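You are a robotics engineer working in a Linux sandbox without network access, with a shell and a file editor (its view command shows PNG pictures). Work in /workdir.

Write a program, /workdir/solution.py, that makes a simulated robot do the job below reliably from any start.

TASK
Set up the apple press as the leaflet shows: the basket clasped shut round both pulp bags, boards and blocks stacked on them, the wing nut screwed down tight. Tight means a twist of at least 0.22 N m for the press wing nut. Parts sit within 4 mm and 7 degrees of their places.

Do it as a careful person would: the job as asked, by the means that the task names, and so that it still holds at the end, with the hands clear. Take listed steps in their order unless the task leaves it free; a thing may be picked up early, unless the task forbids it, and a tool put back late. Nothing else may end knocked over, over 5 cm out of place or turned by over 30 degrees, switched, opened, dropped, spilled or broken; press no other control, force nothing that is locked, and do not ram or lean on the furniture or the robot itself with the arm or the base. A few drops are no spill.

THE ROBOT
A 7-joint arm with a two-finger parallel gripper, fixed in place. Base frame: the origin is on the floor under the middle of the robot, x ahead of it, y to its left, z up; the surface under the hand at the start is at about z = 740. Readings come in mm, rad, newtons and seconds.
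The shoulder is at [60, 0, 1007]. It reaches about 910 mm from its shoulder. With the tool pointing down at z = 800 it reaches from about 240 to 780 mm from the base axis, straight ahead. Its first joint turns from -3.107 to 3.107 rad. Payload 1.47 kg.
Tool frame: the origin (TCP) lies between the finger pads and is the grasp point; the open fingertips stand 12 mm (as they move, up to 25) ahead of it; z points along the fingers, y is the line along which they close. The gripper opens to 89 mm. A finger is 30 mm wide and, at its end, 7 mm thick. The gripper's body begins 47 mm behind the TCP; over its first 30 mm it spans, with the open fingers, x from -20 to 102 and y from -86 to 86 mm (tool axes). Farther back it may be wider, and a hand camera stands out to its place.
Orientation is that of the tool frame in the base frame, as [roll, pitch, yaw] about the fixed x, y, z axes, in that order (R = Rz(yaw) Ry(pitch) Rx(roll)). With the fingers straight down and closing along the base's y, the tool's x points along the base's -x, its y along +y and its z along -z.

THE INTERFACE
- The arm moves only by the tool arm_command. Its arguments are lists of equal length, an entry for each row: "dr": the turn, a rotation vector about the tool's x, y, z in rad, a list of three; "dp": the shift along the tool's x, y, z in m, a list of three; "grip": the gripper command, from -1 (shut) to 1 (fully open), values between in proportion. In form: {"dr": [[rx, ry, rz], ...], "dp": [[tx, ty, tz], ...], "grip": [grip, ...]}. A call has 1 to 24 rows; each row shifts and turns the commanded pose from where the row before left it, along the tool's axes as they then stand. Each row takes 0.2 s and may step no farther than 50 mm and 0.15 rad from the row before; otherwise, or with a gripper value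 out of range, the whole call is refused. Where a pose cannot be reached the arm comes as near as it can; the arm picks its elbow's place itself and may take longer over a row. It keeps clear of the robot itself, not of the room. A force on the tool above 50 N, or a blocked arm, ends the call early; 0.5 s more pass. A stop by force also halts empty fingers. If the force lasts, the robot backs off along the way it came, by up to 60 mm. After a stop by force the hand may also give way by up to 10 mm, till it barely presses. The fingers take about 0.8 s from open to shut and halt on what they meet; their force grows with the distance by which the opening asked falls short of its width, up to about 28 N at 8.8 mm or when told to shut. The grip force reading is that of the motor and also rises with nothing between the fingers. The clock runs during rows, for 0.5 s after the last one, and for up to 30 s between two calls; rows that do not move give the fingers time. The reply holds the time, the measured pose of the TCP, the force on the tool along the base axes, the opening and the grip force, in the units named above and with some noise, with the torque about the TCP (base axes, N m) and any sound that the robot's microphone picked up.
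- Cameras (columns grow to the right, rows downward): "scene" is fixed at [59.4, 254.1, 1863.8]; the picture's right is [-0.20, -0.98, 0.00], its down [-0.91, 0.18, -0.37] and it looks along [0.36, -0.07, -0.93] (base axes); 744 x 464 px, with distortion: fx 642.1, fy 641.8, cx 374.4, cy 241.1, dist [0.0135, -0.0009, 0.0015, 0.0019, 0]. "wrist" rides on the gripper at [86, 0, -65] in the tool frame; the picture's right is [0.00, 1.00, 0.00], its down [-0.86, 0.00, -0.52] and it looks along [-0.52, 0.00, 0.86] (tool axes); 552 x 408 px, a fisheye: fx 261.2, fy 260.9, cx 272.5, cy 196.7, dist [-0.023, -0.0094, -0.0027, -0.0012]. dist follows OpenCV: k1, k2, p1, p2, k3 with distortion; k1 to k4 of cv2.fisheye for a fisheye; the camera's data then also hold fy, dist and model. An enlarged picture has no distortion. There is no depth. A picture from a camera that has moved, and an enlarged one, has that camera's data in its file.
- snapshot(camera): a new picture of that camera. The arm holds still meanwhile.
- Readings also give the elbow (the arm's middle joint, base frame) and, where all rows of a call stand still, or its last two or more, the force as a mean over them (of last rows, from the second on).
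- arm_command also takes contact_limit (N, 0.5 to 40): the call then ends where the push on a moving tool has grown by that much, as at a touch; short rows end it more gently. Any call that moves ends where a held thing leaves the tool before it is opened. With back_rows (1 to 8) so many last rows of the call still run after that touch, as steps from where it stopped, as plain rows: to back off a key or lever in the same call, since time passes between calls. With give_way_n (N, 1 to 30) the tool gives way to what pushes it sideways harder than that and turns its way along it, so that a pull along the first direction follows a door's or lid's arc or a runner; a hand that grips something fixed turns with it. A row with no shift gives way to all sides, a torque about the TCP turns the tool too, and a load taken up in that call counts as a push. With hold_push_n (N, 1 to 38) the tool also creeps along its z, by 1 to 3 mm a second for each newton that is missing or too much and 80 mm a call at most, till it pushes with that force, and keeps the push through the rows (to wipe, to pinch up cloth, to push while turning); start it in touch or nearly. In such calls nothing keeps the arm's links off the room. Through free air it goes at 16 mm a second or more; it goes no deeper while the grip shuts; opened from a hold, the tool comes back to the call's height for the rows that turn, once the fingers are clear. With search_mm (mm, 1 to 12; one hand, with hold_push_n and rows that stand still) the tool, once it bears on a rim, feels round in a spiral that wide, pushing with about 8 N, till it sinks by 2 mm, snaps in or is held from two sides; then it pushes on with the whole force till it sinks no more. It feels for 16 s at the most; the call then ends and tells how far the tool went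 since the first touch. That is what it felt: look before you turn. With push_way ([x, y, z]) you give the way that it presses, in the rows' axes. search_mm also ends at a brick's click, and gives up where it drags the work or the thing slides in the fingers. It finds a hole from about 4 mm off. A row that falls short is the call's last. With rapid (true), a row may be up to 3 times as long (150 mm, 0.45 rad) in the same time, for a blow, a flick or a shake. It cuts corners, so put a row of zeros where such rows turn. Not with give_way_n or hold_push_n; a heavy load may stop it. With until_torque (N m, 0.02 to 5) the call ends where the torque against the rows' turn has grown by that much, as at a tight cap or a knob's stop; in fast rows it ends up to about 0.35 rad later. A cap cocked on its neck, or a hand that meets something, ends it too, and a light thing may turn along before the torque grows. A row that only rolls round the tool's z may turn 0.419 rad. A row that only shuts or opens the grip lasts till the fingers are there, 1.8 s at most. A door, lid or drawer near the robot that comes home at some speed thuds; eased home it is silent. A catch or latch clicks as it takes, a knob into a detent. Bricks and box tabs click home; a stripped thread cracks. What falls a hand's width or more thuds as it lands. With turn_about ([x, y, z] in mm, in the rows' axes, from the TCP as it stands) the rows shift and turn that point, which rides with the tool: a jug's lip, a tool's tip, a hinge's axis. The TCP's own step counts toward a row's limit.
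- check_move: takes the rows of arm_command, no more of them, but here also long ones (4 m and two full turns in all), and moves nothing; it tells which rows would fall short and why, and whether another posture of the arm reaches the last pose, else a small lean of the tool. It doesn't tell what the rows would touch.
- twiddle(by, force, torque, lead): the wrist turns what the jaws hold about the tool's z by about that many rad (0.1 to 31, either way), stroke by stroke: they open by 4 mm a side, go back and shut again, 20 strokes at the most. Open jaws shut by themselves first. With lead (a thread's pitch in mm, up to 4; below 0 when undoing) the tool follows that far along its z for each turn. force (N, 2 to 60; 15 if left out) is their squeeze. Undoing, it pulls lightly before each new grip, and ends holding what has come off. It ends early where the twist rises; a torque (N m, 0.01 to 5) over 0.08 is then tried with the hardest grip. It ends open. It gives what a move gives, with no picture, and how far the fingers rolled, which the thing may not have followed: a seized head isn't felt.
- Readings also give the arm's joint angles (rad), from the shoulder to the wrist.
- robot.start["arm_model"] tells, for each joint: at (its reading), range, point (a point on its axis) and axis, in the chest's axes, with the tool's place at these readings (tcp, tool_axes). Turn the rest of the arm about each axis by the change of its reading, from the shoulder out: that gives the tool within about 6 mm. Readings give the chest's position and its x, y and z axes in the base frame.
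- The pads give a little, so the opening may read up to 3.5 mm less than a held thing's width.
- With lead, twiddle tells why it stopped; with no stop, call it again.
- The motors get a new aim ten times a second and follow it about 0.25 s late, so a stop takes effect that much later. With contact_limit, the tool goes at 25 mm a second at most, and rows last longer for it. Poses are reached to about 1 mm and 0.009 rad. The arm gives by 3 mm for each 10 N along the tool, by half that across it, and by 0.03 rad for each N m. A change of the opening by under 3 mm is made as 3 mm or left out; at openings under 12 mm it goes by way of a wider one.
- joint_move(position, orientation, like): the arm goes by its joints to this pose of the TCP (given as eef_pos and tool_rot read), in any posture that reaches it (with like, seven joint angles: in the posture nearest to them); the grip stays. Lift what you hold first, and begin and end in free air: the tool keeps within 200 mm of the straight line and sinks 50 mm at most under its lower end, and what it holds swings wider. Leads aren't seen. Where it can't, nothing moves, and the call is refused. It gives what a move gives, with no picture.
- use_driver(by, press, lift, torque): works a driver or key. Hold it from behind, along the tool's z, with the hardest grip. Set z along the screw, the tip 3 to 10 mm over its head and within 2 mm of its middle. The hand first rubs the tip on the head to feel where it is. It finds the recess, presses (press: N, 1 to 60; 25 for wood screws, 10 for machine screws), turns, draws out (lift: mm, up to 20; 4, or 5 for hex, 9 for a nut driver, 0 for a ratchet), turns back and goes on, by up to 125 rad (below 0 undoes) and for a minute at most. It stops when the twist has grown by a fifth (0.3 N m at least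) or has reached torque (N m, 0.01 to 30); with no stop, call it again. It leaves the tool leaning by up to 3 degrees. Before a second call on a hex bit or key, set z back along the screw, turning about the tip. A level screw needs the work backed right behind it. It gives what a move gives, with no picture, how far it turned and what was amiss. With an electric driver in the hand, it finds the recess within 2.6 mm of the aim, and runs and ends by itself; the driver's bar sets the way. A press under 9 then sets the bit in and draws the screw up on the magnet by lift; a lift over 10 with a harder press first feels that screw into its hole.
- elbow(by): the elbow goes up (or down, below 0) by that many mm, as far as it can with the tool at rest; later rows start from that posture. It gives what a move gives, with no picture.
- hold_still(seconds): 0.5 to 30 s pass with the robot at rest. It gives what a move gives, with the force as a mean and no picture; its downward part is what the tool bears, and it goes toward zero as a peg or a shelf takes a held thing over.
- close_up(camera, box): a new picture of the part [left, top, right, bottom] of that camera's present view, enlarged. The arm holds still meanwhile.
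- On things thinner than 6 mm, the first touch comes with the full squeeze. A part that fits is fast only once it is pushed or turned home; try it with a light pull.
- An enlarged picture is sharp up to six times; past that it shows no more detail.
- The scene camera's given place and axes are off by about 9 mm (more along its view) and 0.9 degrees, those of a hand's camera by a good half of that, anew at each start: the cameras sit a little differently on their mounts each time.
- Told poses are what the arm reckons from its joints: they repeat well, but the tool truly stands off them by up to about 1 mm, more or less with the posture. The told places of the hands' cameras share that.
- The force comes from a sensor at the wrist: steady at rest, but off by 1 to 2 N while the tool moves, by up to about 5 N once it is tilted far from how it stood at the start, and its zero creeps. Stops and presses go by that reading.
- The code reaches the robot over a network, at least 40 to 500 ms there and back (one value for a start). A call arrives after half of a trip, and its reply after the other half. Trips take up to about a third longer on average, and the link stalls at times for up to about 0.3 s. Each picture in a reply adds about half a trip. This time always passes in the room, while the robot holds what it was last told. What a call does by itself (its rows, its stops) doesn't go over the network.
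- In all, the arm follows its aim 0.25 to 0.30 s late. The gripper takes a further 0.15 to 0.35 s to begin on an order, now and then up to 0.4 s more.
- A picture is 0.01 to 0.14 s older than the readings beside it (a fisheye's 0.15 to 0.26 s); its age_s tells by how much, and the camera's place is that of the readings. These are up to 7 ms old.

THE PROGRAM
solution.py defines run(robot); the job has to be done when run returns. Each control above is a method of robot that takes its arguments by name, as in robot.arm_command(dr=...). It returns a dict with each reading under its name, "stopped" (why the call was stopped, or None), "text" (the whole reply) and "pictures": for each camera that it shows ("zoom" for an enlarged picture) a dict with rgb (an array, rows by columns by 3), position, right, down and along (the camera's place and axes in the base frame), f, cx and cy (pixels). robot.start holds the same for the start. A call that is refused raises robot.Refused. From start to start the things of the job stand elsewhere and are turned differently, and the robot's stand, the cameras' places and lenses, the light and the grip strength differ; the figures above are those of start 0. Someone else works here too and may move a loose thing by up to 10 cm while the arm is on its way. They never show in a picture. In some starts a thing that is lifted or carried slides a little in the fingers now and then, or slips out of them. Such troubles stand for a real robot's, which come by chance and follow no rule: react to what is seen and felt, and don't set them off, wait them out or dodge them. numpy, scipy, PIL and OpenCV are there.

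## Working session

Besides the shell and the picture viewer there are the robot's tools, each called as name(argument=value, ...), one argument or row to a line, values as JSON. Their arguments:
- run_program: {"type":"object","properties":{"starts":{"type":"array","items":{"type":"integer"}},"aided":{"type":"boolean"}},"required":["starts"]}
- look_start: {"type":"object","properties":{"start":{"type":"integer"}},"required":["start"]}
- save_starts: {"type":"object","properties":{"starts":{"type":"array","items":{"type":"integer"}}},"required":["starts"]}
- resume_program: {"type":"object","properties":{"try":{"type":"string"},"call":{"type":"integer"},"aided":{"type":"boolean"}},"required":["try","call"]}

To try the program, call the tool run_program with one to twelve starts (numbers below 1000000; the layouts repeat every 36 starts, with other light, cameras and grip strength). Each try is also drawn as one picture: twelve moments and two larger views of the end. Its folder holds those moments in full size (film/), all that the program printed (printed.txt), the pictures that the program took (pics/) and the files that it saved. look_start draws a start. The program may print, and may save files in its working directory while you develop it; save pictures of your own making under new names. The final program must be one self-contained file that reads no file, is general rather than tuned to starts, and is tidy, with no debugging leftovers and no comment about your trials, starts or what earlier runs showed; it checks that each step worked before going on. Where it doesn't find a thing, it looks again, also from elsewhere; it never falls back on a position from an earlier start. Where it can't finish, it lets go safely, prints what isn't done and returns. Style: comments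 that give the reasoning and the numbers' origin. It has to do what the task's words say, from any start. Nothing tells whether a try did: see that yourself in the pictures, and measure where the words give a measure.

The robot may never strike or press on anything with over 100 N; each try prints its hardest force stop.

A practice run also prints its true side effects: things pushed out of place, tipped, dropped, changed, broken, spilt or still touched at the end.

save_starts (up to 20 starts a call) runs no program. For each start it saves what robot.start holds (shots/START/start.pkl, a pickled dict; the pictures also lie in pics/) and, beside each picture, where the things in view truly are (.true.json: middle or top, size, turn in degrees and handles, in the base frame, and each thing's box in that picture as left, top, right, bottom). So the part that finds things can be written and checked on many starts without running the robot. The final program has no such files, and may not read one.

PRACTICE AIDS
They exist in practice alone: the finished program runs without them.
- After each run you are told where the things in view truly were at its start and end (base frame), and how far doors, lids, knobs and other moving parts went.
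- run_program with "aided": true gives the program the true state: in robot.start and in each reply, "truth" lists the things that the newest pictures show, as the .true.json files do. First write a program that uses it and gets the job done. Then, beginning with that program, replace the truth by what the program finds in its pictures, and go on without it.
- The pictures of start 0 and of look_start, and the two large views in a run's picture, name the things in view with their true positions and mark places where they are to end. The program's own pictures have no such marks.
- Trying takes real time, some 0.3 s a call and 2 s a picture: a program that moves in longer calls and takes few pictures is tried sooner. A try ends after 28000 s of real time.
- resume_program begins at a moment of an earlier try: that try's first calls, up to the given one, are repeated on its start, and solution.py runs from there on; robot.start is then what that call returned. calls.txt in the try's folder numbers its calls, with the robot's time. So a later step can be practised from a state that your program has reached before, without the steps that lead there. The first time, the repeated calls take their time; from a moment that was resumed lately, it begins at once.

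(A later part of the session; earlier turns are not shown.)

```bash
cd /workdir && cat src/c_vision.py src/d_arm.py
```

```text
from a_geometry import *  # build: drop


# ---------------------------------------------------------------- pictures and model fitting

class View:
    """A picture of the hand camera with its lens and the camera pose that the robot told."""

    def __init__(self, picture):
        self.rgb = picture["rgb"]
        axes = np.array([picture["right"], picture["down"], picture["along"]]).T
        self.told = pose(picture["position"], Rotation.from_matrix(axes).as_matrix())
        self.f, self.fy = picture["f"], picture.get("fy", picture["f"])
        self.centre = np.array([picture["cx"], picture["cy"]])
        self.fisheye = picture["dist"] if picture.get("model") == "fisheye" else None
        self.covered = np.zeros(self.rgb.shape[:2], np.uint8)
        # Logarithms make edges equally strong in light and shade; the offset tames grain in the dark.
        log = np.log(cv2.GaussianBlur(self.rgb.astype(np.float32), (0, 0), 0.8) + 12)
        self.tones = np.dstack([log.mean(2), 2 * (log[..., 0] - log[..., 1]), 2 * (log[..., 2] - log[..., 1])])
        self.grain = np.median(norm(self.tones[::4, 2:] - self.tones[::4, :-2], axis=2)) / 2

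    def pixels(self, points):
        """Where points, given in the camera's frame, show in the picture."""
        if self.fisheye is None:
            scale = 1 / np.maximum(points[:, 2], 1e-3)
        else:
            r = np.maximum(np.hypot(points[:, 0], points[:, 1]), 1e-9)
            angle = np.arctan2(r, points[:, 2])
            bent = np.minimum(angle, 1.3) ** 2
            scale = angle * (1 + bent * np.polyval(self.fisheye[::-1], bent)) / r
        return points[:, :2] * scale[:, None] * (self.f, self.fy) + self.centre

    def holds(self, pixels, margin=4):
        """Which pixels lie in the picture and are not covered by the hand."""
        height, width = self.rgb.shape[:2]
        inside = ((pixels > margin) & (pixels < np.array([width, height]) - 1 - margin)).all(1)
        if self.fisheye is not None:
            # The fisheye's image circle ends a little over 1 rad off its axis.
            inside &= norm(pixels - self.centre, axis=1) < self.f
        column, row = pixels[inside].astype(int).T
        inside[inside] = self.covered[row, column] == 0
        return inside

    def silhouette(self, solids, T):
        """A mask of convex solids, given by their corners, at T in the camera's frame."""
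        mask = np.zeros(self.rgb.shape[:2], np.uint8)
        shares = np.linspace(0, 1, 12)[:, None, None, None]
        for corners in solids:
            if len(corners) <= 24:
                # Long edges bend in the fisheye or pass behind the camera, so points along them count too.
                corners = (shares * corners[:, None] + (1 - shares) * corners).reshape(-1, 3)
            points = apply(T, corners)
            pixels = self.pixels(points[points[:, 2] > 2]).clip(-4000, 4000)
            if len(pixels):
                cv2.fillConvexPoly(mask, cv2.convexHull(np.round(pixels).astype(np.int32)), 1)
        return mask


class Edges:
    """A shape's visible edge points in one view, and the picture's edge strength across each of them.

    T is the shape's pose in the camera's frame; screens are (shape, pose) pairs that may hide it;
    reach is how far to each side of an edge the picture is read, in mm.
    """

    def __init__(self, view, shape, T, screens, reach):
        seen, outline = shape.visible(inv(T)[:3, 3])
        at = apply(T, shape.points[seen])
        self.view = view
        pixels = view.pixels(at)
        along = view.pixels(apply(T, shape.points[seen] + 0.1 * shape.along[seen])) - pixels
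        scale = view.f / norm(at, axis=1)
        stretch = norm(along, axis=1) / (0.1 * scale)
        keep = view.holds(pixels) & (stretch > 0.2)
        for screen, U in screens:
            keep[keep] = ~screen.hides(inv(U)[:3, 3], apply(inv(U), at[keep]))
        seen, outline, self.pixels, self.scale = seen[keep], outline[keep], pixels[keep], scale[keep]
        self.seen = seen
        # An edge counts by its length in the picture, and less still if it runs toward the camera.
        self.points, self.weight = shape.points[seen], shape.weight[seen] * self.scale * np.minimum(stretch[keep], 1) ** 2
        if not len(seen):
            return
        along = along[keep] / norm(along[keep], axis=1)[:, None]
        across = np.c_[-along[:, 1], along[:, 0]]
        outward = view.pixels(apply(T, self.points + 0.1 * (shape.side1 + shape.side2)[seen])) - self.pixels
        self.across = across * np.where((outward * across).sum(1) < 0, -1, 1)[:, None]
        self.span = int(np.ceil(max(3, reach * np.median(self.scale))))
        offsets = np.arange(-self.span - 2, self.span + 3)
        spots = self.pixels[:, None] + offsets[None, :, None] * self.across[:, None]
        left, middle, right = (cv2.remap(view.tones, (spots + aside * along[:, None]).astype(np.float32), None,
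                                         cv2.INTER_LINEAR, borderMode=cv2.BORDER_REPLICATE) for aside in (-2, 0, 2))
        profile = (left + middle + right) / 3
        drop = (profile[:, :-2] - profile[:, 2:]) / 2
        size = norm(drop, axis=2) + 1e-6
        # An edge of the picture that crosses the line also changes along it; at 27 degrees it counts half.
        askew = norm(left - right, axis=2)[:, 2:-2] / 4
        # An outline counts less where the step from the outside does not lead toward its material's colour.
        tone = shape.tone[seen, None]
        toward = (view.bare + tone - profile[:, 4:]) * (outline[:, None, None] & tone.any(2, keepdims=True))
        toward /= np.maximum(norm(toward, axis=2, keepdims=True), 0.35)
        agree = (drop[:, 1:-1] * toward).sum(2) / size[:, 1:-1]
        trust = np.clip(0.8 - 0.3 * norm(toward, axis=2) + agree, 0.1, 1)
        before, size, after = size[:, :-2], size[:, 1:-1], size[:, 2:]
        # Saturating at a few times the grain keeps one strong edge from outweighing many faint ones.
        self.strength = ((size >= before) & (size > after)) * trust * size ** 2 / (size ** 2 + (2 * askew) ** 2 + (2.5 * view.grain) ** 2)
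        self.size = size
        self.offset = offsets[2:-2] + np.clip(0.5 * (before - after) / np.minimum(before - 2 * size + after, -1e-9), -0.5, 0.5)

    def shifts(self, T):
        """How many pixels outward each point lies with the shape at T instead."""
        return ((self.view.pixels(apply(T, self.points)) - self.pixels) * self.across).sum(1)

    def nearest(self, width):
        """Offset in pixels and strength of the best edge within about width mm of each point."""
        width = np.maximum(width * self.scale, 1.0)[:, None]
        pull = self.strength * self.size ** 0.25 * np.exp(-0.5 * (self.offset / width) ** 2)
        best = np.arange(len(pull)), pull.argmax(1)
        return self.offset[best], self.strength[best]

    def support(self):
        """The weight of the points that lie on an edge of the picture, to half a millimetre or a pixel."""
        width = np.maximum(0.5 * self.scale, 1.0)[:, None]
        return self.weight @ (self.strength * np.exp(-0.5 * (self.offset / width) ** 2)).max(1)


def traced(view, shape, T, width):
    """A copy of a shape with the very edges that an enlarged picture shows within about width mm of it at T."""
    edges = Edges(view, shape, T, (), 3 * width)
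    offset, strength = edges.nearest(width)
    at = apply(T, edges.points)
    at[:, :2] += edges.across * (offset * at[:, 2] / view.f)[:, None]
    outline = copy.copy(shape)
    outline.points, outline.faces, outline.owner = shape.points.copy(), [], np.full(len(shape.points), -1)
    outline.points[edges.seen] = apply(inv(T), at)
    outline.drawn = np.isin(np.arange(len(shape.points)), edges.seen[strength > 0.3])
    return outline


class Fit:
    """Matches shapes to pictures by moving some parameters x, which are expected near 0.

    Each term is (view, shape, place, screens): place(x) is the shape's pose in that camera's frame.
    spread tells how far each parameter may be off; reach how far that may move an edge, in mm.
    A random search over the edge strengths picks the right edges, then least squares settles on them.
    """

    def __init__(self, terms, spread, reach, start=0.0):
        self.terms, self.spread = terms, np.asarray(spread, float)
        self.x = np.zeros(len(spread)) + start
        self.support, self.count = 0.0, 0.0
        self.error = self.spread.copy()
        for share in (1.0, 0.4) if reach > 3 else (1.0,):
            self._search(reach * share, share)
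        for width in (0.9, 0.6, 0.5):
            self._settle(width)
        found = [edges for edges, _ in self._read(1.5)]
        if found:
            self.count = sum(edges.weight.sum() for edges in found)
            self.support = sum(edges.support() for edges in found) / self.count

    def _read(self, reach):
        """Each term's edges and how they move, in pixels per spread of each parameter."""
        read = []
        for view, shape, place, screens in self.terms:
            edges = Edges(view, shape, place(self.x), screens, reach)
            if len(edges.points):
                slopes = [edges.shifts(place(self.x + 0.01 * step)) * 100 for step in np.diag(self.spread)]
                read.append((edges, np.array(slopes).T))
        return read

    def _search(self, reach, share):
        read = self._read(reach)
        if not read:
            return
        total = sum(edges.weight.sum() for edges, _ in read)
        chance = np.random.default_rng(0)
        size = len(self.x)
        best = np.zeros((1, size))
        for narrowing in (1, 0.6, 0.35, 0.2, 0.1):
            tries = np.r_[best, best[chance.integers(len(best), size=700)]
                          + share * narrowing * chance.normal(size=(700, size))]
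            score = -0.004 * ((tries + self.x / self.spread) ** 2).sum(1)
            for edges, slopes in read:
                blur = max(0.8, 0.2 * reach * narrowing * np.median(edges.scale))
                steps = np.arange(-edges.span, edges.span + 1)
                bell = np.exp(-0.5 * ((steps[:, None] - steps) / blur) ** 2).astype(np.float32)
                gain = np.pad(np.minimum(edges.strength.astype(np.float32) @ bell, 1), ((0, 0), (1, 1)))
                column = np.clip(np.rint(tries @ slopes.T).astype(int) + edges.span + 1, 0, 2 * edges.span + 2)
                score += gain[np.arange(len(gain)), column] @ edges.weight / total
            best = tries[np.argsort(-score)[:20]]
        self.x = self.x + best[0] * self.spread

    def _settle(self, width):
        slopes, misses, weights, widths = [], [], [], []
        for edges, slope in self._read(3 * width):
            offset, strength = edges.nearest(width)
            slopes.append(slope / edges.scale[:, None])
            misses.append(offset / edges.scale)
            weights.append(edges.weight * strength)
            widths.append(np.maximum(width, 1 / edges.scale))
        if not slopes:
            return
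        slopes, misses, weights, widths = map(np.concatenate, (slopes, misses, weights, widths))
        step = np.zeros(len(self.x))
        for _ in range(5):
            # Neighbouring points err alike, so each counts as a measurement good to only 0.7 mm.
            weight = weights / (1 + ((misses - slopes @ step) / widths) ** 2) ** 2 / 0.7 ** 2
            normal = slopes.T @ (slopes * weight[:, None]) + np.eye(len(step))
            step = np.linalg.solve(normal, slopes.T @ (weight * misses) - self.x / self.spread)
        self.x = self.x + step * self.spread
        self.error = np.sqrt(np.diag(inv(normal))) * self.spread


def fit_widely(terms, spread, reach, wider):
    """A Fit, or one with the spread wider by these factors where that matches clearly better."""
    near, far = Fit(terms, spread, reach), Fit(terms, np.multiply(spread, wider), 2.5 * reach)
    return far if far.support > near.support + 0.04 else near
from b_parts import *  # build: drop
from c_vision import *  # build: drop


# ---------------------------------------------------------------- the arm

FULL_GAP = 88.8


def pointing(yaw, tilt=0.0):
    """A tool orientation with the camera's side toward yaw and the fingers tilted that way from straight down."""
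    return (pose(turn=(0, 0, yaw)) @ pose(turn=(np.pi, 0, 0)) @ pose(turn=(0, tilt, 0)))[:3, :3]


def heading(T):
    """The yaw and tilt of a tool pose."""
    yaw = np.arctan2(T[0, 1], -T[1, 1])
    return yaw, np.arctan2(T[:2, 2] @ (np.cos(yaw), np.sin(yaw)), -T[2, 2])


class Reach:
    """Inverse kinematics from the robot's own description of its joints."""

    def __init__(self, start):
        model = start["arm_model"]
        chest = pose(start["chest position"], np.array(start["chest axes"]).T)
        self.at, self.range = np.array(model["at"]), np.array(model["range"])
        self.point, self.axis = apply(chest, model["point"]), np.array(model["axis"]) @ chest[:3, :3].T
        self.axis /= norm(self.axis, axis=1)[:, None]
        self.tool = chest @ pose(model["tcp"], Rotation.from_matrix(np.array(model["tool_axes"]).T).as_matrix())
        self.shoulder = self.point[0]

    def bearing(self, place):
        return np.arctan2(place[1] - self.shoulder[1], place[0] - self.shoulder[0])

    def _forward(self, joints):
        T, axes, points = np.eye(4), [], []
        turns = Rotation.from_rotvec(self.axis * (joints - self.at)[:, None]).as_matrix()
        for point, axis, turn in zip(self.point, self.axis, turns):
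            axes.append(T[:3, :3] @ axis)
            points.append(apply(T, point))
            T = T @ pose(point - turn @ point, turn)
        T = T @ self.tool
        # Places are scaled by 300 mm, the arm's link length, to weigh as much as turns.
        return T, np.r_[np.cross(axes, T[:3, 3] - np.array(points)).T / 300, np.array(axes).T]

    def slack(self, T):
        """How much of the arm's length is left: the wrist lies 247 mm behind the TCP and 76 mm aside,
        and upper arm and forearm stretch to 649 mm."""
        way = T[:3, 3] - 247 * T[:3, 2] - self.shoulder
        ahead = way @ T[:3, 2]
        return 649 - np.hypot(ahead, norm(way - ahead * T[:3, 2]) - 76)

    def joints(self, T, margin=0.12):
        """The elbow-up posture that reaches T with every joint that far inside its range, or None."""
        if self.slack(T) < 8:
            return None
        bearing = self.bearing(T[:3, 3] - 247 * T[:3, 2])
        joints = np.array([bearing, 0.2, 0, 1.7, 0, 1.4, wrap(bearing - heading(T)[0])])
        for _ in range(40):
            now, slopes = self._forward(joints)
            miss = np.r_[(T[:3, 3] - now[:3, 3]) / 300, turn_of(T @ inv(now))]
            if norm(miss) < 0.002:
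                inside = (joints > self.range[:, 0] + margin) & (joints < self.range[:, 1] - margin)
                return joints if inside.all() else None
            # Leaving the upper arm's roll at 0 keeps the elbow straight above the line to the wrist.
            slopes[:, 2] = 0
            step = slopes.T @ np.linalg.solve(slopes @ slopes.T + 1e-3 * np.eye(6), miss)
            joints += step * min(1, 0.5 / np.abs(step).max())
        return None


class Arm:
    """Moves the tool to poses in the base frame and keeps the latest readings.

    Rows count from the commanded pose, while the joints land on steps of about 1 mm and 0.009 rad.
    So the commanded pose is kept as aim; counting from the measured one would add two such errors.
    """

    def __init__(self, robot):
        self.robot, self.reach = robot, Reach(robot.start)
        self.grip = 1.0
        self._read(robot.start)
        self.aim = self.T

    def _read(self, reply):
        self.T = pose(reply["eef_pos"], Rotation.from_euler("xyz", reply["tool_rot"]).as_matrix())
        self.gap, self.joints = reply["finger_gap"], np.array(reply["joint angles"])
        self.force, self.torque = np.array(reply.get("mean force", reply["ft_force"])), np.array(reply["ft_torque"])
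        # A row that falls short ends its call too, and later rows would count from the wrong pose.
        self.stopped = reply["stopped"] or next((key for key in reply if key.startswith("out of reach")), None)
        LOG("   ", reply["time"], self.T[:3, 3], "F", self.force, "T", self.torque * 100, "gap", self.gap, "q3,7", self.joints[[2, 6]], (self.stopped or "")[:80], {k: v for k, v in reply.items() if k not in KNOWN and not k.startswith("stopped")} or "")  # build: drop
        return self.stopped

    def _arrived(self, aim):
        """Keeps aim as the commanded pose, unless the tool was stopped or has been led elsewhere."""
        off = inv(aim) @ self.T
        astray = norm(off[:3, 3]) > 2 or norm(turn_of(off)) > 0.02
        self.aim = self.T if self.stopped or astray else aim

    def rows(self, moves, **options):
        """Runs rows, each a pose relative to the one before; returns why they were stopped, or None."""
        for k in range(0, len(moves), 24):
            some = moves[k:k + 24]
            self._read(self.robot.arm_command(dr=[turn_of(move).tolist() for move in some],
                                              dp=[(move[:3, 3] / 1000).tolist() for move in some],
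                                              grip=[self.grip] * len(some), **options))
            self._arrived(functools.reduce(np.matmul, some, self.aim))
            if self.stopped:
                break
        return self.stopped

    def go(self, *goals, step=30.0, turn=0.12, rest=1, **options):
        """Goes straight through the poses, at most step mm and turn rad a row, then rests for some rows."""
        path = [self.aim]
        for goal in goals:
            here = path[-1]
            count = int(max(norm(goal[:3, 3] - here[:3, 3]) / step, norm(turn_of(inv(here) @ goal)) / turn)) + 1
            path += [between(here, goal, (k + 1) / count) for k in range(count)]
        return self.rows([inv(a) @ b for a, b in zip(path, path[1:])] + [np.eye(4)] * rest, **options)

    def move(self, by, **options):
        return self.go(shifted(self.aim, by), **options)

    def rest(self, seconds=0.5):
        self._read(self.robot.hold_still(seconds=seconds))

    def jaws(self, gap):
        """Opens to gap mm; 0 grips with full force. Returns the opening reached."""
        self.grip = float(np.clip(2 * gap / FULL_GAP - 1, -1, 1))
        self.rows([np.eye(4)] * 3)
        return self.gap

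    def swing(self, T):
        """Goes by the joints to T in the elbow-up posture; returns whether it could."""
        joints = self.reach.joints(T, 0.02)
        if joints is None:
            return False
        angles = Rotation.from_matrix(T[:3, :3]).as_euler("xyz")
        try:
            self._read(self.robot.joint_move(position=T[:3, 3].tolist(), orientation=angles.tolist(), like=joints.tolist()))
        except self.robot.Refused as refusal:  # build: plain
            LOG("refused", refusal)  # build: drop
            return False
        self._arrived(T)
        return not self.stopped
```

```bash
cd /workdir && cat dev/wrapper.py dev/ev.py dev/ed.py dev/t32.py dev/t35.py; sed -n 1,200p dev/probe.py
```

```text
import sys,traceback,os; sys.path[:0]=['/workdir/src','/workdir/dev']
import i_job, probe
def run(robot):
    try:
        r=open('/workdir/dev/resume.txt').read().split()
        if r:
            job=probe.restore(probe.Spy(robot),r[0],int(r[1])); i_job.Job.survey=lambda s:None; i_job.Job.__init__=lambda s,robot:s.__dict__.update(job.__dict__)
        i_job.run(probe.Spy(robot))
    except Exception as e: i_job.LOG(traceback.format_exc()); print('FAILED',repr(e))
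import sys,re
# one line of events per run
for run in sys.argv[1:]:
    out=[]; 
    for l in open(f'/workdir/runs/{run}/log.txt'):
        l=re.sub(r'\s+',' ',l).strip(); nums=[float(x) for x in re.findall(r'-?\d+\.?\d*',l)]
        if l.startswith('== fetch'): out.append('\nFETCH '+l.split()[2])
        elif l.startswith('=='): out.append('\n'*(l.split()[1] in('bag','block','plate') and l.split()[1] not in ''.join(out))+f"|{l.split()[1]}")
        elif l.startswith(('SLIP','LOST')): out.append(' '.join(l.split()[:2]))
        elif l.startswith('nudge'): out.append('nudge-'+l.split()[1])
        elif l.startswith('lowered'): out.append('L' if nums[2]<3.5 else f'RIM{nums[2]:.0f}')
        elif l.startswith('held'): out.append('h' if max(abs(x) for x in nums[:6])<2.5 and nums[6]>.4 else f'H({nums[0]:.0f},{nums[2]:.0f},{nums[4]:.0f}d s{nums[6]})')
        elif l.startswith('seated'): out.append(f"({nums[0]:.0f},{nums[1]:.0f},{nums[2]:.0f},{nums[5]:.0f}d s{nums[6]:.1f})".replace('-0,','0,').replace('-0d','0d'))
        elif l.startswith('sight'):
            if nums[-1]<.35 or nums[-2]<.5: out.append(f'sight c{nums[-2]} s{nums[-1]}')
        elif l.startswith('pan '): out.append('PAN')
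        elif l.startswith('slow'): out.append(f'{nums[1]}')
        elif l.startswith('stroke'): out.append('s')
        elif 'force' in l and 'above' in l or l.startswith(('refused','Traceback')): out.append(l[-70:])
    print(run,' '.join(out).replace('h h','hh').replace(' L ',' ').replace('s s','ss').replace('s s','ss'))
def edit(p,*pairs):
    p='/workdir/src/'+p; s=open(p).read()
    for a,b in pairs:
        if isinstance(a,tuple): i=s.index(a[0]); a=s[i:s.index(a[1],i)]
        assert s.count(a)==1,(p,a,s.count(a)); s=s.replace(a,b)
    open(p,'w').write(s)
"""t32.py RUN.. : redo pan search and gather on the survey sweep"""
from dv import *
import i_job,probe,ov,glob,re
from i_job import *
quiet()
for run in sys.argv[1:]:
    P=stream(run); F=ov.fits(run)
    ck=min(int(re.findall(r'ck(\d+)',f)[0]) for f in glob.glob(f'/workdir/runs/{run}/ck*.pkl'))
    job=probe.restore(None,run,ck); first=min(F)
    fish=[n for n in range(1,first) if P[n].get('model')=='fisheye']
    # last run of >=8 consecutive fisheye pictures
    groups=[list(g) for _,g in itertools.groupby(enumerate(fish),lambda e:e[1]-e[0])]
    ns=[n for _,n in [g for g in groups if len(g)>=8][-1]]
    views=[ov.view_of(run,n,P,F)[0] for n in ns]
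    old=job.loose; job.loose=[]
    t=time.time(); pans=pick_out(job.chart(views),[("pan",1,[np.eye(4)])],[])
    job.gather(views)
    miss=[(a.kind,a.middle[:2].round()) for a in old if not any(b.kind==a.kind and norm(a.middle-b.middle)<6 for b in job.loose)]
    new=[(a.kind,a.middle[:2].round()) for a in job.loose if not any(b.kind==a.kind and norm(a.middle-b.middle)<6 for b in old)]
    print(run,'pan',[((p.T-job.pan.T)[:2,3].round(),np.round(p.why,2)) for p in pans],len(old),len(job.loose),'missing',miss,'new',new,'min rate',min(round(a.why[0]+.7*a.why[1],2) for a in job.loose if a.kind!='clasp'),f'{time.time()-t:.0f}s',flush=True)
"""t35.py RUN n.. : pictures with their material maps"""
from dv import *
import ov
run=sys.argv[1]; P=stream(run); F=ov.fits(run); ims=[[],[]]
import probe,glob,re
ck=min(int(re.findall(r'ck(\d+)',f)[0]) for f in glob.glob(f'/workdir/runs/{run}/ck*.pkl')); import i_job; job=probe.restore(None,run,ck)
for n in map(int,sys.argv[2:]):
    v,e=ov.view_of(run,n,P,F); job.eyes.frame(v); print(n,v.bare,job.eyes.bare)
    ims[0].append(v.rgb); ims[1].append((v.materials[...,[WOOD,IRON,BLACK]]*255).astype(np.uint8))
mont(ims[0]+ims[1],'/workdir/tmp/a.png',len(ims[0]))
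"""practice-only logging against the truth"""
from tr import *
import pickle
NAME={v[0]:k for k,v in KIND.items()}; NAME['holder']='clasp holder'
class Spy:
    def __init__(s,robot): s.r=robot; s.start=robot.start; s.Refused=robot.Refused; STATE['truth']=robot.start.get('truth')
    def __getattr__(s,name):
        def call(**k):
            STATE['calls']=STATE.get('calls',0)+(name!='check_move'); r=getattr(s.r,name)(**k)
            if r.get('truth'): STATE['truth']=r['truth']
            return r
        return call
def compare(job,thing,view):
    pickle.dump(dict(n=view.number,nudge=job.eyes.nudge,things=[(t.kind,t.T) for t in job.others(thing)+[thing]],press=len(job.press)),open('fits.pks','ab'))
    tr=STATE['truth'] or []; out=[]
    for t in (thing,job.pan):
        c=[u for u in tr if u['name']==NAME[t.kind]]
        if not c or t.kind=='pan' and norm(thing.middle[:2]-t.middle[:2])>130: continue
        off=dict(pan=(0,0,107),basket=(0,31,47),bag=(0,30,44),board=(0,30.5,7)).get(t.kind,t.shape.middle); m=apply(t.T,off)
        ce=lambda u:np.array(u['centre'])+(apply(flat(0,0,0,rad(u['yaw'])),(0,9,0)) if t.kind=='pan' else 0)
        u=min(c,key=lambda u:norm(ce(u)-m)); out.append(f"{t.kind} {m-ce(u)} y{np.degrees(wrap(2*(yaw_of(t.T)-rad(u['yaw']))))/2:.1f} lean {np.degrees(lean_of(t.T)):.1f}/{u['tilt']}")
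    LOG('    #%d err'%view.number,*out)

def on_step(job):
    e=job.eyes; r=job.arm.robot; job.arm.robot=e.robot=None; keep=e.fingers,e.first.tones,e.first.materials; e.fingers=[]; e.first.tones=e.first.materials=None
    sh=[(t,t.shape) for t in job.others()]
    for t,_ in sh: t.shape=None
    pickle.dump(job,open(f"ck{STATE['calls']}.pkl",'wb')); job.arm.robot=e.robot=r; e.fingers,e.first.tones,e.first.materials=keep; LOG('checkpoint',STATE['calls'])
    for t,x in sh: t.shape=x
def restore(robot,run,call):
    job=pickle.load(open(f'/workdir/runs/{run}/ck{call}.pkl','rb')); job.arm.robot=job.eyes.robot=robot; STATE['calls']=call
    for t in job.others(): t.shape=SHAPE[t.kind]
    return job
def on_end(job):
    from fin import final
    tr=STATE['truth']
    if tr and any(t['name']=='press pan' for t in tr): print('FINAL',final([(t['name'],t['centre'],t['yaw']) for t in tr]))
```

```bash
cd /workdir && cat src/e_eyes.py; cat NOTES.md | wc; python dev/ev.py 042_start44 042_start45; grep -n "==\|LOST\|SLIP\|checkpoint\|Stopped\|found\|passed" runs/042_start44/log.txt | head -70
```

```text
from d_arm import *  # build: drop


# ---------------------------------------------------------------- the hand camera

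WOOD, IRON, BLACK, STEEL, BARE = range(5)
TABLE = 740.0


def ramp(value, none, full):
    return np.clip((value - none) / (full - none), 0, 1)


def table_colour(views, like=None):
    """The usual tones of the table round the spots under the camera, of all that shows there in a colour like that."""
    tones = []
    for view in views:
        around = np.mgrid[-240:241:10, -240:241:10].reshape(2, -1).T + view.T[:2, 3]
        pixels = view.pixels(apply(inv(view.T), level(around[norm(around, axis=1) > 330], TABLE)))
        column, row = pixels[view.holds(pixels)].astype(int).T
        tones.append(view.tones[row, column])
    tones = np.concatenate(tones)
    if like is None:
        # The table is less red than the floor beside it and than nearly all things on it.
        like = np.median(tones[tones[:, 1] < np.percentile(tones[:, 1], 40)], axis=0)
    tones = tones[norm(tones[:, 1:] - like[1:], axis=1) < 0.15]
    return np.median(tones, axis=0) if len(tones) > 100 else like


def materials(view):
    """Per pixel, how far it looks like each material, judged against the bare table's tones."""
    light, red, blue = np.moveaxis(view.tones - view.bare, 2, 0)
    # In these units bags are 0.4 warmer than the table and wood 0.5 to 1; red paint is 0.8 redder or
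    # more and the boards 0.5; the plate is 0.8 darker and, unlike a shadow, 0.35 cooler.
    warm, iron = red - blue, ramp(red, 0.55, 0.8)
    cool = ramp(warm, -0.08, -0.22)
    return np.dstack([ramp(warm, 0.12, 0.3) * (1 - iron), iron, ramp(light, -0.3, -0.55) * cool,
                      np.maximum(cool, ramp(light, 0.2, 0.35) * (warm < 0.15)) * (light > -0.4),
                      ramp(np.abs(warm + 0.04), 0.3, 0.2)]).astype(np.float32)


def term(view, shape, place, screens=()):
    """A Fit term from poses in the base frame: place(x) for the shape, (shape, pose) pairs for the screens."""
    back = inv(view.T)
    return view, shape, lambda x: back @ place(x), [(other, back @ U) for other, U in screens]


def settle(views, shape, T, others=(), slide=4.0, twist=5.0, widely=False):
    """Fits a thing that rests on a level support, within about slide mm and twist degrees: (pose, Fit)."""
    pivot = apply(T, shape.middle)

    def moved(x):
        return nudged(T, pivot, (x[0], x[1], 0), (0, 0, rad(x[2])))

    task = ([term(view, shape, moved, others) for view in views], [slide, slide, twist],
            2.5 * max(slide, rad(twist) * shape.radius / 2))
    fit = fit_widely(*task, 3) if widely else Fit(*task)
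    return moved(fit.x), fit


class Eyes:
    """Takes pictures with the hand camera and learns how it truly sits on its mount."""

    def __init__(self, robot, arm):
        self.robot, self.arm = robot, arm
        self.mount = inv(arm.T) @ View(robot.start["pictures"]["wrist"]).told
        self.nudge, self.bare, self.fingers = np.eye(4), None, []
        self.first = self._view(robot.start["pictures"]["wrist"])
        self.bare = table_colour([self.first])

    def _view(self, picture):
        view = View(picture)
        # The told places of camera and TCP differ by about 1 mm, and it is the TCP's that moves go by.
        view.tool, view.gap = pose(self.arm.T[:3, 3], (view.told @ inv(self.mount))[:3, :3]), self.arm.gap
        view.told = view.tool @ self.mount
        view.number = KEEP({**picture, 'arm': self.arm.T}, view.gap)  # build: drop
        return self.frame(view)

    def frame(self, view):
        """Gives a view its true camera pose as far as known, a mask of what the hand covers, and its materials."""
        fingers, palm = jaws(view.gap)
        view.T = view.told @ self.nudge
        view.covered = cv2.dilate(view.silhouette(fingers + palm, inv(self.mount @ self.nudge)), np.ones((7, 7)))
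        view.bare = self.bare if view.fisheye is None else table_colour([view], self.bare)
        view.materials = materials(view)
        return view

    def look(self):
        return self._view(self.robot.snapshot(camera="wrist")["pictures"]["wrist"])

    def zoom(self, points):
        """An enlarged picture of points in the base frame, with a border of 12 fisheye pixels."""
        size = np.array(self.first.rgb.shape[1::-1])
        pixels = self.first.pixels(apply(inv(self.arm.T @ self.mount @ self.nudge), points)).clip(0, size)
        # Nothing shows below the palm's edge.
        palm = self.first.pixels(apply(inv(self.mount @ self.nudge), [(25, 0, -47)]))[0, 1]
        pixels[:, 1] = np.minimum(pixels[:, 1], palm)
        # Enlarging is sharp up to six times, that is down to a box of 92 pixels.
        half = np.clip(np.ptp(pixels, axis=0).max() / 2 + 12, 46, 180)
        middle = ((pixels.min(0) + pixels.max(0)) / 2).clip(half, size - half)
        return self._view(self.robot.close_up(camera="wrist", box=np.r_[middle - half, middle + half].astype(int).tolist())
                          ["pictures"]["zoom"])

    def facing(self, target, yaw, tilt, distance):
        """The tool pose that has the target in the middle of the picture, that far from the camera."""
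        R = pointing(yaw, tilt)
        return pose(target - R @ apply(self.mount, (0, 0, distance)), R)

    def _finger_terms(self, nudge):
        return [(view, shape, lambda x: inv(self.mount @ nudge(x)), ()) for view, shape in self.fingers]

    def calibrate_on_fingers(self):
        """Finds the camera's place on the hand from the fingers at three openings."""
        for gap in (16, 44, FULL_GAP):
            fingers, palm = jaws(self.arm.jaws(gap))
            view = self.zoom(apply(self.arm.T, np.concatenate(fingers)))
            view.covered[:] = 0
            self.fingers.append((view, Shape([(layer, DARK) for layer in fingers], fillers=palm, step=1.5)))
        # The mount is off by about 5 mm and half a degree; along the view it may be several times that.
        starts = [pose((0, 0, z)) for z in (-21, -14, -7, 0, 7, 14, 21)]
        fits = [Fit(self._finger_terms(lambda x: start @ pose(x[:3], x[3:])), [4, 4, 4, 0.006, 0.006, 0.006], 12)
                for start in starts]
        start, fit = max(zip(starts, fits), key=lambda entry: entry[1].support)
        self.nudge = start @ pose(fit.x[:3], fit.x[3:])
        LOG("fingers", self.nudge[:3, 3], turn_of(self.nudge) * 200, f"{fit.support:.2f}")  # build: drop

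    def calibrate_on_pan(self, views, T, fine):
        """Finds the camera's turn from views of the pan, whose height is known; returns its pose and the Fit.

        The focal length may be off by up to 1 %, which acts like a stretch along the line of sight.
        Turning and stretching about the fingertips leaves what they have shown untouched.
        """
        nudge, pivot = self.nudge, apply(inv(self.mount @ self.nudge), 20 * UP)

        def turned(x):
            return nudge @ pose(pivot + x[:3], x[3:6]) @ np.diag([1, 1, 1 + x[6], 1]) @ pose(-pivot)

        def moved(x):
            return shifted(T, (*x[7:9], 0)) @ flat(0, 0, 0, x[9])

        terms = [(view, SHAPE["pan"], lambda x, view=view: inv(view.told @ turned(x)) @ moved(x), ()) for view in views]
        if fine:
            fit = Fit(terms + self._finger_terms(turned), [0.2, 0.2, 0.5, 0.003, 0.003, 0.003, 0.003, 1, 1, 0.012], 3)
        else:
            # The fingers tell least about the camera's nod, so the search starts from three of those.
            fit = max((Fit(terms, [0.01, 0.01, 0.01, 0.008, 0.008, 0.004, 0.005, 5, 5, 0.001], 15, nod * np.eye(10)[3])
                       for nod in (-0.015, 0, 0.015)), key=lambda fit: fit.support)
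        self.nudge = turned(fit.x)
        for view in views:
            self.frame(view)
        LOG("pan", self.nudge[:3, 3], turn_of(self.nudge) * 200, f"f {norm(self.nudge[:3, 2]) * 100 - 100:.2f}", moved(fit.x)[:3, 3], f"{np.degrees(yaw_of(moved(fit.x))):.1f} {fit.support:.2f}")  # build: drop
        return moved(fit.x), fit
     52    1284    7558
042_start44 PAN PAN PAN |basket H(0,1,3d s0.6) H(0,1,3d s0.61) h LOST basket |basket sight c0.44 s0.27 LOST basket |basket H(0,2,-3d s0.62) H(0,2,-4d s0.6) h (-1,-1,-1,0d s0.6) |basket hh (0,1,-1,0d s0.6) |clasp SLIP clasp LOST clasp |clasp hh (0,0,0,0d s0.5)
042_start45 PAN PAN PAN |basket hh (-1,0,0,0d s0.6) |basket h H(-2,2,3d s0.65) h (1,1,0,0d s0.6) |clasp H(1,3,-3d s0.67) h (1,0,2,0d s0.5) |clasp hh (0,1,2,1d s0.5) 
|bag hh (-2,-3,0,0d s0.6) nudge-bag (-1,2,2,1d s0.6) |bag hh (1,-3,1,1d s0.6) nudge-bag (2,2,0,1d s0.6) (-1,1,1,0d s0.5) (1,0,0,0d s0.5) (0,1,0,-1d s0.6) (0,0,-1,0d s0.6) |board hh h h (-1,0,2,-2d s0.5) hh h RIM6 h RIM7 h RIM4 H(-1,1,-3d s0.59) h H(-0,0,-3d s0.61) h RIM4 H(-0,1,-3d s0.61) h RIM6 hh (1,3,2,5d s0.7) hh (0,1,0,2d s0.7) |board hh (0,-1,0,-1d s0.7) (1,0,0,2d s0.6) (1,0,1,3d s0.5) 
|block SLIP block LOST block |block hh (1,0,0,0d s0.8) |block hh (-1,0,1,0d s0.8) |block hh (1,1,-1,0d s0.7) |block SLIP block LOST block |block hh (-1,-1,0,0d s0.7) 
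|plate hh (-1,1,-1,0d s0.7) |nut hh sssssssssss 0.04 0.13 0.13 0.16 0.11 0.14 0.15 0.15 0.17 0.18 0.21 0.18 0.2 0.26 0.23 0.27 0.25 0.36 0.29 0.42 0.35 (0,0,0,2d s0.7)
16:  found pan [554.1  99.2 866.4] -2 lean 0 [82.7 32.9] 1.06
33:  found board [413.9 257.9 745.7] -155 lean 0 [96.8 71.7] 1.47
34:  found board [402.9 490.3 745.7] 166 lean 0 [96.2 69.5] 1.45
35:  found bag [563.4 592.  784.5] -21 lean 0 [88.2 62.6] 1.32
36:  found block [ 497.9 -286.6  748.7] 58 lean 0 [78.  62.1] 1.21
37:  found plate [383.3 -75.  747.2] 1 lean 0 [81.6 55.9] 1.21
38:  found block [510.8 -42.9 748.7] -26 lean 0 [80.6 57. ] 1.2
39:  found block [ 473.2 -138.3  748.7] -112 lean 0 [78.9 53.3] 1.16
40:  found bag [425.8 660.3 784.5] 10 lean 0 [62.3 63. ] 1.06
41:  found basket [631.  347.3 786.2] -95 lean 0 [80.6 34.2] 1.05
42:  found basket [320.2 105.7 786.2] 160 lean 0 [75.7 37.1] 1.02
43:  found nut [ 418.  -360.7  751.2] -88 lean 0 [66.7 47.8] 1.0
44:  found holder [ 574.  -320.7  751.2] 97 lean 0 [64.5 41.6] 0.94
45:  found block [ 611.7 -108.9  748.7] 149 lean 0 [57.9 48. ] 0.91
46:  passed block [ 251.3 -289.9  748.7] -90 lean 0 [45.6 34.9] 0.7
47:  passed block [250.5 232.6 748.7] -90 lean 0 [45.8 28.4] 0.66
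48:checkpoint 40
49:== basket cost 0.4 drop 0 [139.4  15. ] [-110.4   15. ] [17.3 55.4 98.1]
79:LOST basket Lost(<f_find.Thing object at 0x7fa1755350f0>)
93:checkpoint 76
94:== basket cost 0.7 drop 0 [141.2  19.8] [-110.4   15. ] [17.3 55.4 98.1]
103:LOST basket Lost(<f_find.Thing object at 0x7fa1755350f0>)
111:  found basket [317.2 106.1 786.2] 163 lean 0 [64.2 35.5] 0.89
112:checkpoint 90
113:== basket cost 0.9 drop 0 [-37.3 -15. ] [ 69.6 -15. ] [17.3 55.4 98.1]
150:checkpoint 116
151:== basket cost 0.3 drop 0 [84.7 22. ] [-90.1  22. ] [ 4.1 58.  97.1]
185:checkpoint 139
186:== clasp cost 0.0 drop 0 [97. -0.] [-89.9  -0. ] [ 0.   0.  65.1]
201:SLIP clasp [ 567.  -205.5  787. ]
202:LOST clasp Lost(<f_find.Thing object at 0x7fa1753acd50>)
210:  found clasp [ 551.  -247.6  741. ] -126 lean 90 [72.3 44.7] 1.04
211:  passed clasp [ 535.5 -267.8  741. ] 50 lean 90 [47.8 28.2] 0.68
212:checkpoint 159
213:== clasp cost 0.0 drop 0 [-83.1  -0. ] [-89.9  -0. ] [-0.  -0.  65.1]
248:checkpoint 184
```

```bash
cd /workdir && sed -n 540,575p runs/042_start37/log.txt | cut -c1-260
```

```text
  seated [ 2.5  0.3 -1.2  0.8 -1.1 -2.6] 0.57 n516
    #117 err bag [ 1.4  1.6 -1.2] y0.4 lean 1.4/0 pan [0.8 1.4 0. ] y0.0 lean 0.0/0
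checkpoint 369
== bag cost 3.0 drop 30 [57.4 -0. ] [-45.   0.] [-25.   29.5  97.7]
    870.0 [ 441.9  490.7 1024.3] F [-0.3  1.6  0.2] T [-26.  -4.   4.] gap 56.4 q3,7 [ 0.8 -1.4]  
    876.6 [ 67.7 661.9 997.4] F [0.  1.  0.4] T [-16.   0.   1.] gap 56.4 q3,7 [0.5 0.7]  
    877.8 [ 67.7 661.9 997.4] F [0.  0.9 0.5] T [-14.   1.   1.] gap 56.4 q3,7 [0.5 0.7]  
  press [399.6 538.4 739.8] [ 2.4 -0.4 -0.1 -0. ] 0.48 n191
sight bag [ 31.9 664.  785.2] [ 0.2 -0.1  0. ] 0.95 0.65
    #118 err bag [ 1.4  2.6 -0.1] y0.7 lean 0.0/0
    881.5 [ 19.8 641.8 868.3] F [0.1 0.9 0.4] T [-13.   0.   0.] gap 56.4 q3,7 [0.5 0.8]  
sight bag [ 30.6 662.1 785.2] [-1.3 -1.9  0. ] 0.74 0.54
    #119 err bag [ 0.1  0.7 -0.1] y0.2 lean 0.0/0
    883.1 [ 18.3 639.3 868.1] F [-0.1  0.8  0.4] T [-14.  -1.   1.] gap 56.4 q3,7 [0.5 0.8]  
    885.5 [ 17.9 639.5 837.6] F [0.2 0.7 0.6] T [-11.   2.   0.] gap 56.4 q3,7 [0.5 0.8]  
    887.3 [ 18.2 639.5 838.1] F [-0.3  0.8  0.7] T [-11.   8.   4.] gap 43.2 q3,7 [0.5 0.8]  
  resting [ 1.5 -0.6 -0.4] [ 0.  -0.1 -0.8] 0.49
    #120 err bag [ 0.4  1.2 -0. ] y-0.6 lean 0.1/0
    890.0 [ 18.1 639.3 867.6] F [ 0.   1.  -2.3] T [-21.   3.   0.] gap 43.2 q3,7 [0.5 0.8]  
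    896.2 [249.1 523.8 985.7] F [ 0.1  0.8 -2.2] T [-11.   8.   0.] gap 43.2 q3,7 [0.3 1.4]  
  press [396.5 539.5 741.1] [-0.8  0.7  1.2  0. ] 0.69 n450
    900.6 [ 406.7  555.3 1041.3] F [ 0.  -0.4  0.6] T [-14.   2.   1.] gap 44.0 q3,7 [0.2 1.8] stopped in row 17: the force on the tool passed its limit at 50 N (the readings  {'stops so far': '1, the hardest at 50 N'}
LOST bag Lost(<f_find.Thing object at 0x7f0e51bfad50>)
    907.2 [ 95.8 619.7 860.1] F [ 0.4  0.9 -2.4] T [-19.  10.   1.] gap 44.0 q3,7 [0.5 1.1]  {'stops so far': '1, the hardest at 50 N'}
    909.2 [ 18.2 638.2 867.9] F [-0.1  0.9 -2.3] T [-20.   5.   0.] gap 44.0 q3,7 [0.5 0.8]  {'stops so far': '1, the hardest at 50 N'}
    913.5 [ 18.3 638.4 833.4] F [ 0.   0.8 -2.1] T [-19.   5.   2.] gap 44.0 q3,7 [0.5 0.8]  {'stops so far': '1, the hardest at 50 N'}
    915.2 [ 18.7 638.  834.1] F [0.6 0.2 0.3] T [-11.  -6.  -2.] gap 50.8 q3,7 [0.5 0.8]  {'stops so far': '1, the hardest at 50 N'}
    916.8 [ 17.9 638.3 864.1] F [0.  0.8 0.2] T [-12.   0.   0.] gap 50.4 q3,7 [0.5 0.8]  {'stops so far': '1, the hardest at 50 N'}
    918.5 [ 18.  638.4 894. ] F [-0.1  0.9  0.1] T [-14.  -1.   1.] gap 50.4 q3,7 [0.5 0.8]  {'stops so far': '1, the hardest at 50 N'}
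    920.3 [ 18.1 638.4 893.9] F [-0.1  0.9  0.1] T [-14.  -1.   0.] gap 88.4 q3,7 [0.5 0.8]  {'stops so far': '1, the hardest at 50 N'}
    927.0 [ 375.8  550.8 1033. ] F [ 0.  -0.5  0.5] T [7. 1. 3.] gap 88.4 q3,7 [0.2 1.2]  {'stops so far': '1, the hardest at 50 N'}
    929.3 [ 450.8  532.7 1034. ] F [ 0.3 -0.8  0.4] T [10.  6.  2.] gap 88.4 q3,7 [0.1 1.3]  {'stops so far': '1, the hardest at 50 N'}
    933.5 [ 441.2  557.6 1033.9] F [-0.5 -0.4  0.7] T [ 3. -7.  1.] gap 88.4 q3,7 [0.5 0.1]  {'stops so far': '1, the hardest at 50 N'}
    937.7 [ 414.   557.5 1034.1] F [-0.3  1.1  0.3] T [-19.  -8.   2.] gap 88.4 q3,7 [ 0.7 -1.1]  {'stops so far': '1, the hardest at 50 N'}
  press [395.4 539.6 738.9] [-1.8  0.8 -1.  -0. ] 0.42 n980
checkpoint 397
```

```bash
cd /workdir && cat dev/t33.py; sed -n 575,610p runs/042_start37/log.txt | cut -c1-200; ls runs/042_start37 | head -40; grep -n "^36[0-9]\|^37[0-9]\|^38[0-3]" runs/042_start37/calls.txt | cut -c1-250
```

```text
from dv import *
import i_job,probe,ov,glob,re
from i_job import *
quiet(print)
def views_of(run,ns):
    P=stream(run); F=ov.fits(run); return [ov.view_of(run,n,P,F)[0] for n in ns]
class Stop(Exception): pass
def stop(*a): raise Stop()
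for run,ck,kind,ns in(('037_start23',430,'plate',range(132,140)),('037_start20',415,'plate',range(137,140)),('037_start21',471,'block',())):
    job=probe.restore(None,run,ck); job.approach=stop
    if ns: job.loose=[t for t in job.loose if t.kind!=kind]; job.gather(views_of(run,ns))
    for th in [t for t in job.loose if t.kind==kind]:
        t=time.time(); print(run,th.middle,round(norm(th.middle[:2]-job.pan.T[:2,3])),'room',room_to_lift(th.shape,th.T,[job.pan.bulk],30))
        seats=next(s for k,s in job.steps if s); p=[job.plan(th,s) for s in seats]; print(' plans',[q and round(q.cost,1) for q in p],f'{time.time()-t:.0f}s')
        if not any(p):
            for f in (job.pull_clear,):
                try: print(f.__name__,f(th))
                except Stop: pass
                print(f'{time.time()-t:.0f}s')
checkpoint 397
== bag cost 3.0 drop 30 [57.6  0.2] [-45.   0.] [-25.   29.5  97.7]
    948.7 [ 414.   557.5 1034.1] F [-0.4  1.2  0.3] T [-19.  -6.   3.] gap 57.6 q3,7 [ 0.7 -1.1]  {'stops so far': '1, the hardest at 50 N'}
    955.3 [ 67.7 658.5 995.1] F [-0.1  0.6  0.2] T [-9. -5.  1.] gap 57.6 q3,7 [0.5 0.7]  {'stops so far': '1, the hardest at 50 N'}
    956.1 [ 67.7 658.5 995.2] F [-0.2  0.6  0.2] T [-9. -3.  1.] gap 57.6 q3,7 [0.5 0.7]  {'stops so far': '1, the hardest at 50 N'}
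  press [400.1 538.2 739.9] [ 2.9 -0.6 -0.1  0. ] 0.47 n192
sight bag [ 41.8 657.6 780.6] [ 9.9 -4.1  0. ] 0.95 0.53
    #125 err bag [-0.7  2.2 -4.7] y-1.6 lean 0.2/0
    959.7 [ 26.5 636.  861.7] F [-0.3  0.7  0.5] T [-8. -5.  1.] gap 57.6 q3,7 [0.5 0.9]  {'stops so far': '1, the hardest at 50 N'}
sight bag [ 39.4 653.8 780.6] [-2.3 -3.8  0. ] 0.65 0.48
    #126 err bag [-3.1 -1.6 -4.7] y-1.8 lean 0.2/0
    961.2 [ 24.1 632.  861.7] F [-0.1  0.6  0.3] T [-9. -1.  0.] gap 57.6 q3,7 [0.5 1. ]  {'stops so far': '1, the hardest at 50 N'}
    963.6 [ 25.3 633.7 832.4] F [-0.1  0.6  0.7] T [-9. -2.  1.] gap 57.6 q3,7 [0.5 1. ]  {'stops so far': '1, the hardest at 50 N'}
    965.3 [ 24.9 633.8 832.9] F [-0.3  0.6  0.7] T [-8. -4. -1.] gap 42.8 q3,7 [0.5 1. ]  {'stops so far': '1, the hardest at 50 N'}
  resting [-2.5 -0.4  0.1] [-0.1  0.  -2.9] 0.43
    #127 err bag [-2.9 -2.3 -4.6] y-3.3 lean 0.3/0
    967.9 [ 24.7 633.9 863.1] F [-0.2  0.6 -2.3] T [-15.   2.   1.] gap 42.8 q3,7 [0.5 0.9]  {'stops so far': '1, the hardest at 50 N'}
    974.8 [331.8 497.2 985.5] F [-0.2  0.6 -2.1] T [-9.  4.  0.] gap 42.8 q3,7 [0.3 1.1]  {'stops so far': '1, the hardest at 50 N'}
  press [396.7 539.1 740.8] [-0.5  0.3  0.9  0. ] 0.51 n404
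    980.7 [408.6 569.7 991.7] F [ 0.   0.6 -2.1] T [-6.  2.  1.] gap 42.0 q3,7 [0.1 1.8]  {'stops so far': '1, the hardest at 50 N'}
    981.6 [408.2 570.  992.2] F [-0.   0.8 -2.4] T [-6.  3.  1.] gap 42.0 q3,7 [0.1 1.8]  {'stops so far': '1, the hardest at 50 N'}
  held [ 3.1 -0.3 -2.1 -0.1  0.2  1.2] 0.48 n205
    983.4 [ 408.5  570.  1006.9] F [-0.1  0.5 -2.2] T [-4.  4.  1.] gap 42.0 q3,7 [0.1 1.8]  {'stops so far': '1, the hardest at 50 N'}
  held [ 3.1 -0.5 -2.  -0.2  0.4  1.4] 0.48 n410
  press [396.5 539.1 740.3] [-0.7  0.3  0.3  0.1] 0.47 n900
    #130 err bag [-0.5  1.7 -1.7] y-1.6 lean 0.4/2 pan [0.1 1.7 0.3] y0.2 lean 0.0/0
    986.7 [396.9 577.5 982.4] F [-0.1  0.7 -2.2] T [-3.  3.  2.] gap 42.0 q3,7 [0.1 1.8]  {'stops so far': '1, the hardest at 50 N'}
  held [ 0.1 -0.1  0.1 -0.1 -0.2  0.3] 0.53 n177
  press [396.4 539.1 740.2] [-0.1  0.   0.3  0. ] 0.41 n1035
    #131 err bag [-0.9  1.3 -1.7] y-1.4 lean 0.7/3 pan [-0.   1.7  0.2] y0.1 lean 0.0/0
    989.1 [396.9 577.7 982.7] F [-0.1  0.7 -2.2] T [-6.  2.  1.] gap 42.0 q3,7 [0.1 1.8]  {'stops so far': '1, the hardest at 50 N'}
    991.7 [397.3 578.  949.5] F [-0.2  0.7 -2.2] T [-6.  3.  0.] gap 42.0 q3,7 [0.1 1.8]  {'stops so far': '1, the hardest at 50 N'}
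    997.2 [397.  578.4 913.3] F [-0.1  0.8 -2.3] T [-8.  3.  1.] gap 42.0 q3,7 [0.1 1.8]  {'stops so far': '1, the hardest at 50 N'}
    998.8 [396.5 578.3 909.1] F [ 0.1  0.7 -2.3] T [-5.  6.  1.] gap 42.0 q3,7 [0.1 1.8]  {'stops so far': '1, the hardest at 50 N'}
  lowered [-0.3  0.4  0.7] drop 30.4 False
    1000.1 [396.9 577.8 909.1] F [ 0.1  0.7 -2.4] T [-6.  7.  1.] gap 42.0 q3,7 [0.1 1.8] stopped in row 4: the force on the tool changed by as much as was asked; the com {'stops so far': '1, the hard
calls.txt
ck111.pkl
ck137.pkl
ck161.pkl
ck205.pkl
ck241.pkl
ck324.pkl
ck342.pkl
ck369.pkl
ck397.pkl
ck40.pkl
ck449.pkl
ck488.pkl
ck522.pkl
ck556.pkl
ck590.pkl
ck613.pkl
ck628.pkl
ck85.pkl
film
film.png
fits.pks
log.txt
pics
pics.pks
printed.txt
solution.py
360:360 841.3 s arm_command
361:361 844.0 s arm_command
362:362 849.4 s arm_command
363:363 850.9 s arm_command
364:364 852.3 s arm_command
365:365 853.9 s arm_command
366:366 855.6 s arm_command
367:367 855.7 s close_up
368:368 859.2 s arm_command
369:369 859.4 s close_up
370:370 870.0 s arm_command
371:371 876.6 s arm_command
372:372 877.8 s arm_command
373:373 878.0 s snapshot
374:374 881.5 s arm_command
375:375 881.6 s close_up
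376:376 883.1 s arm_command
377:377 885.5 s arm_command
378:378 887.3 s arm_command
379:379 887.5 s close_up
380:380 890.0 s arm_command
381:381 896.2 s arm_command
382:382 896.3 s close_up
383:383 900.6 s arm_command
```

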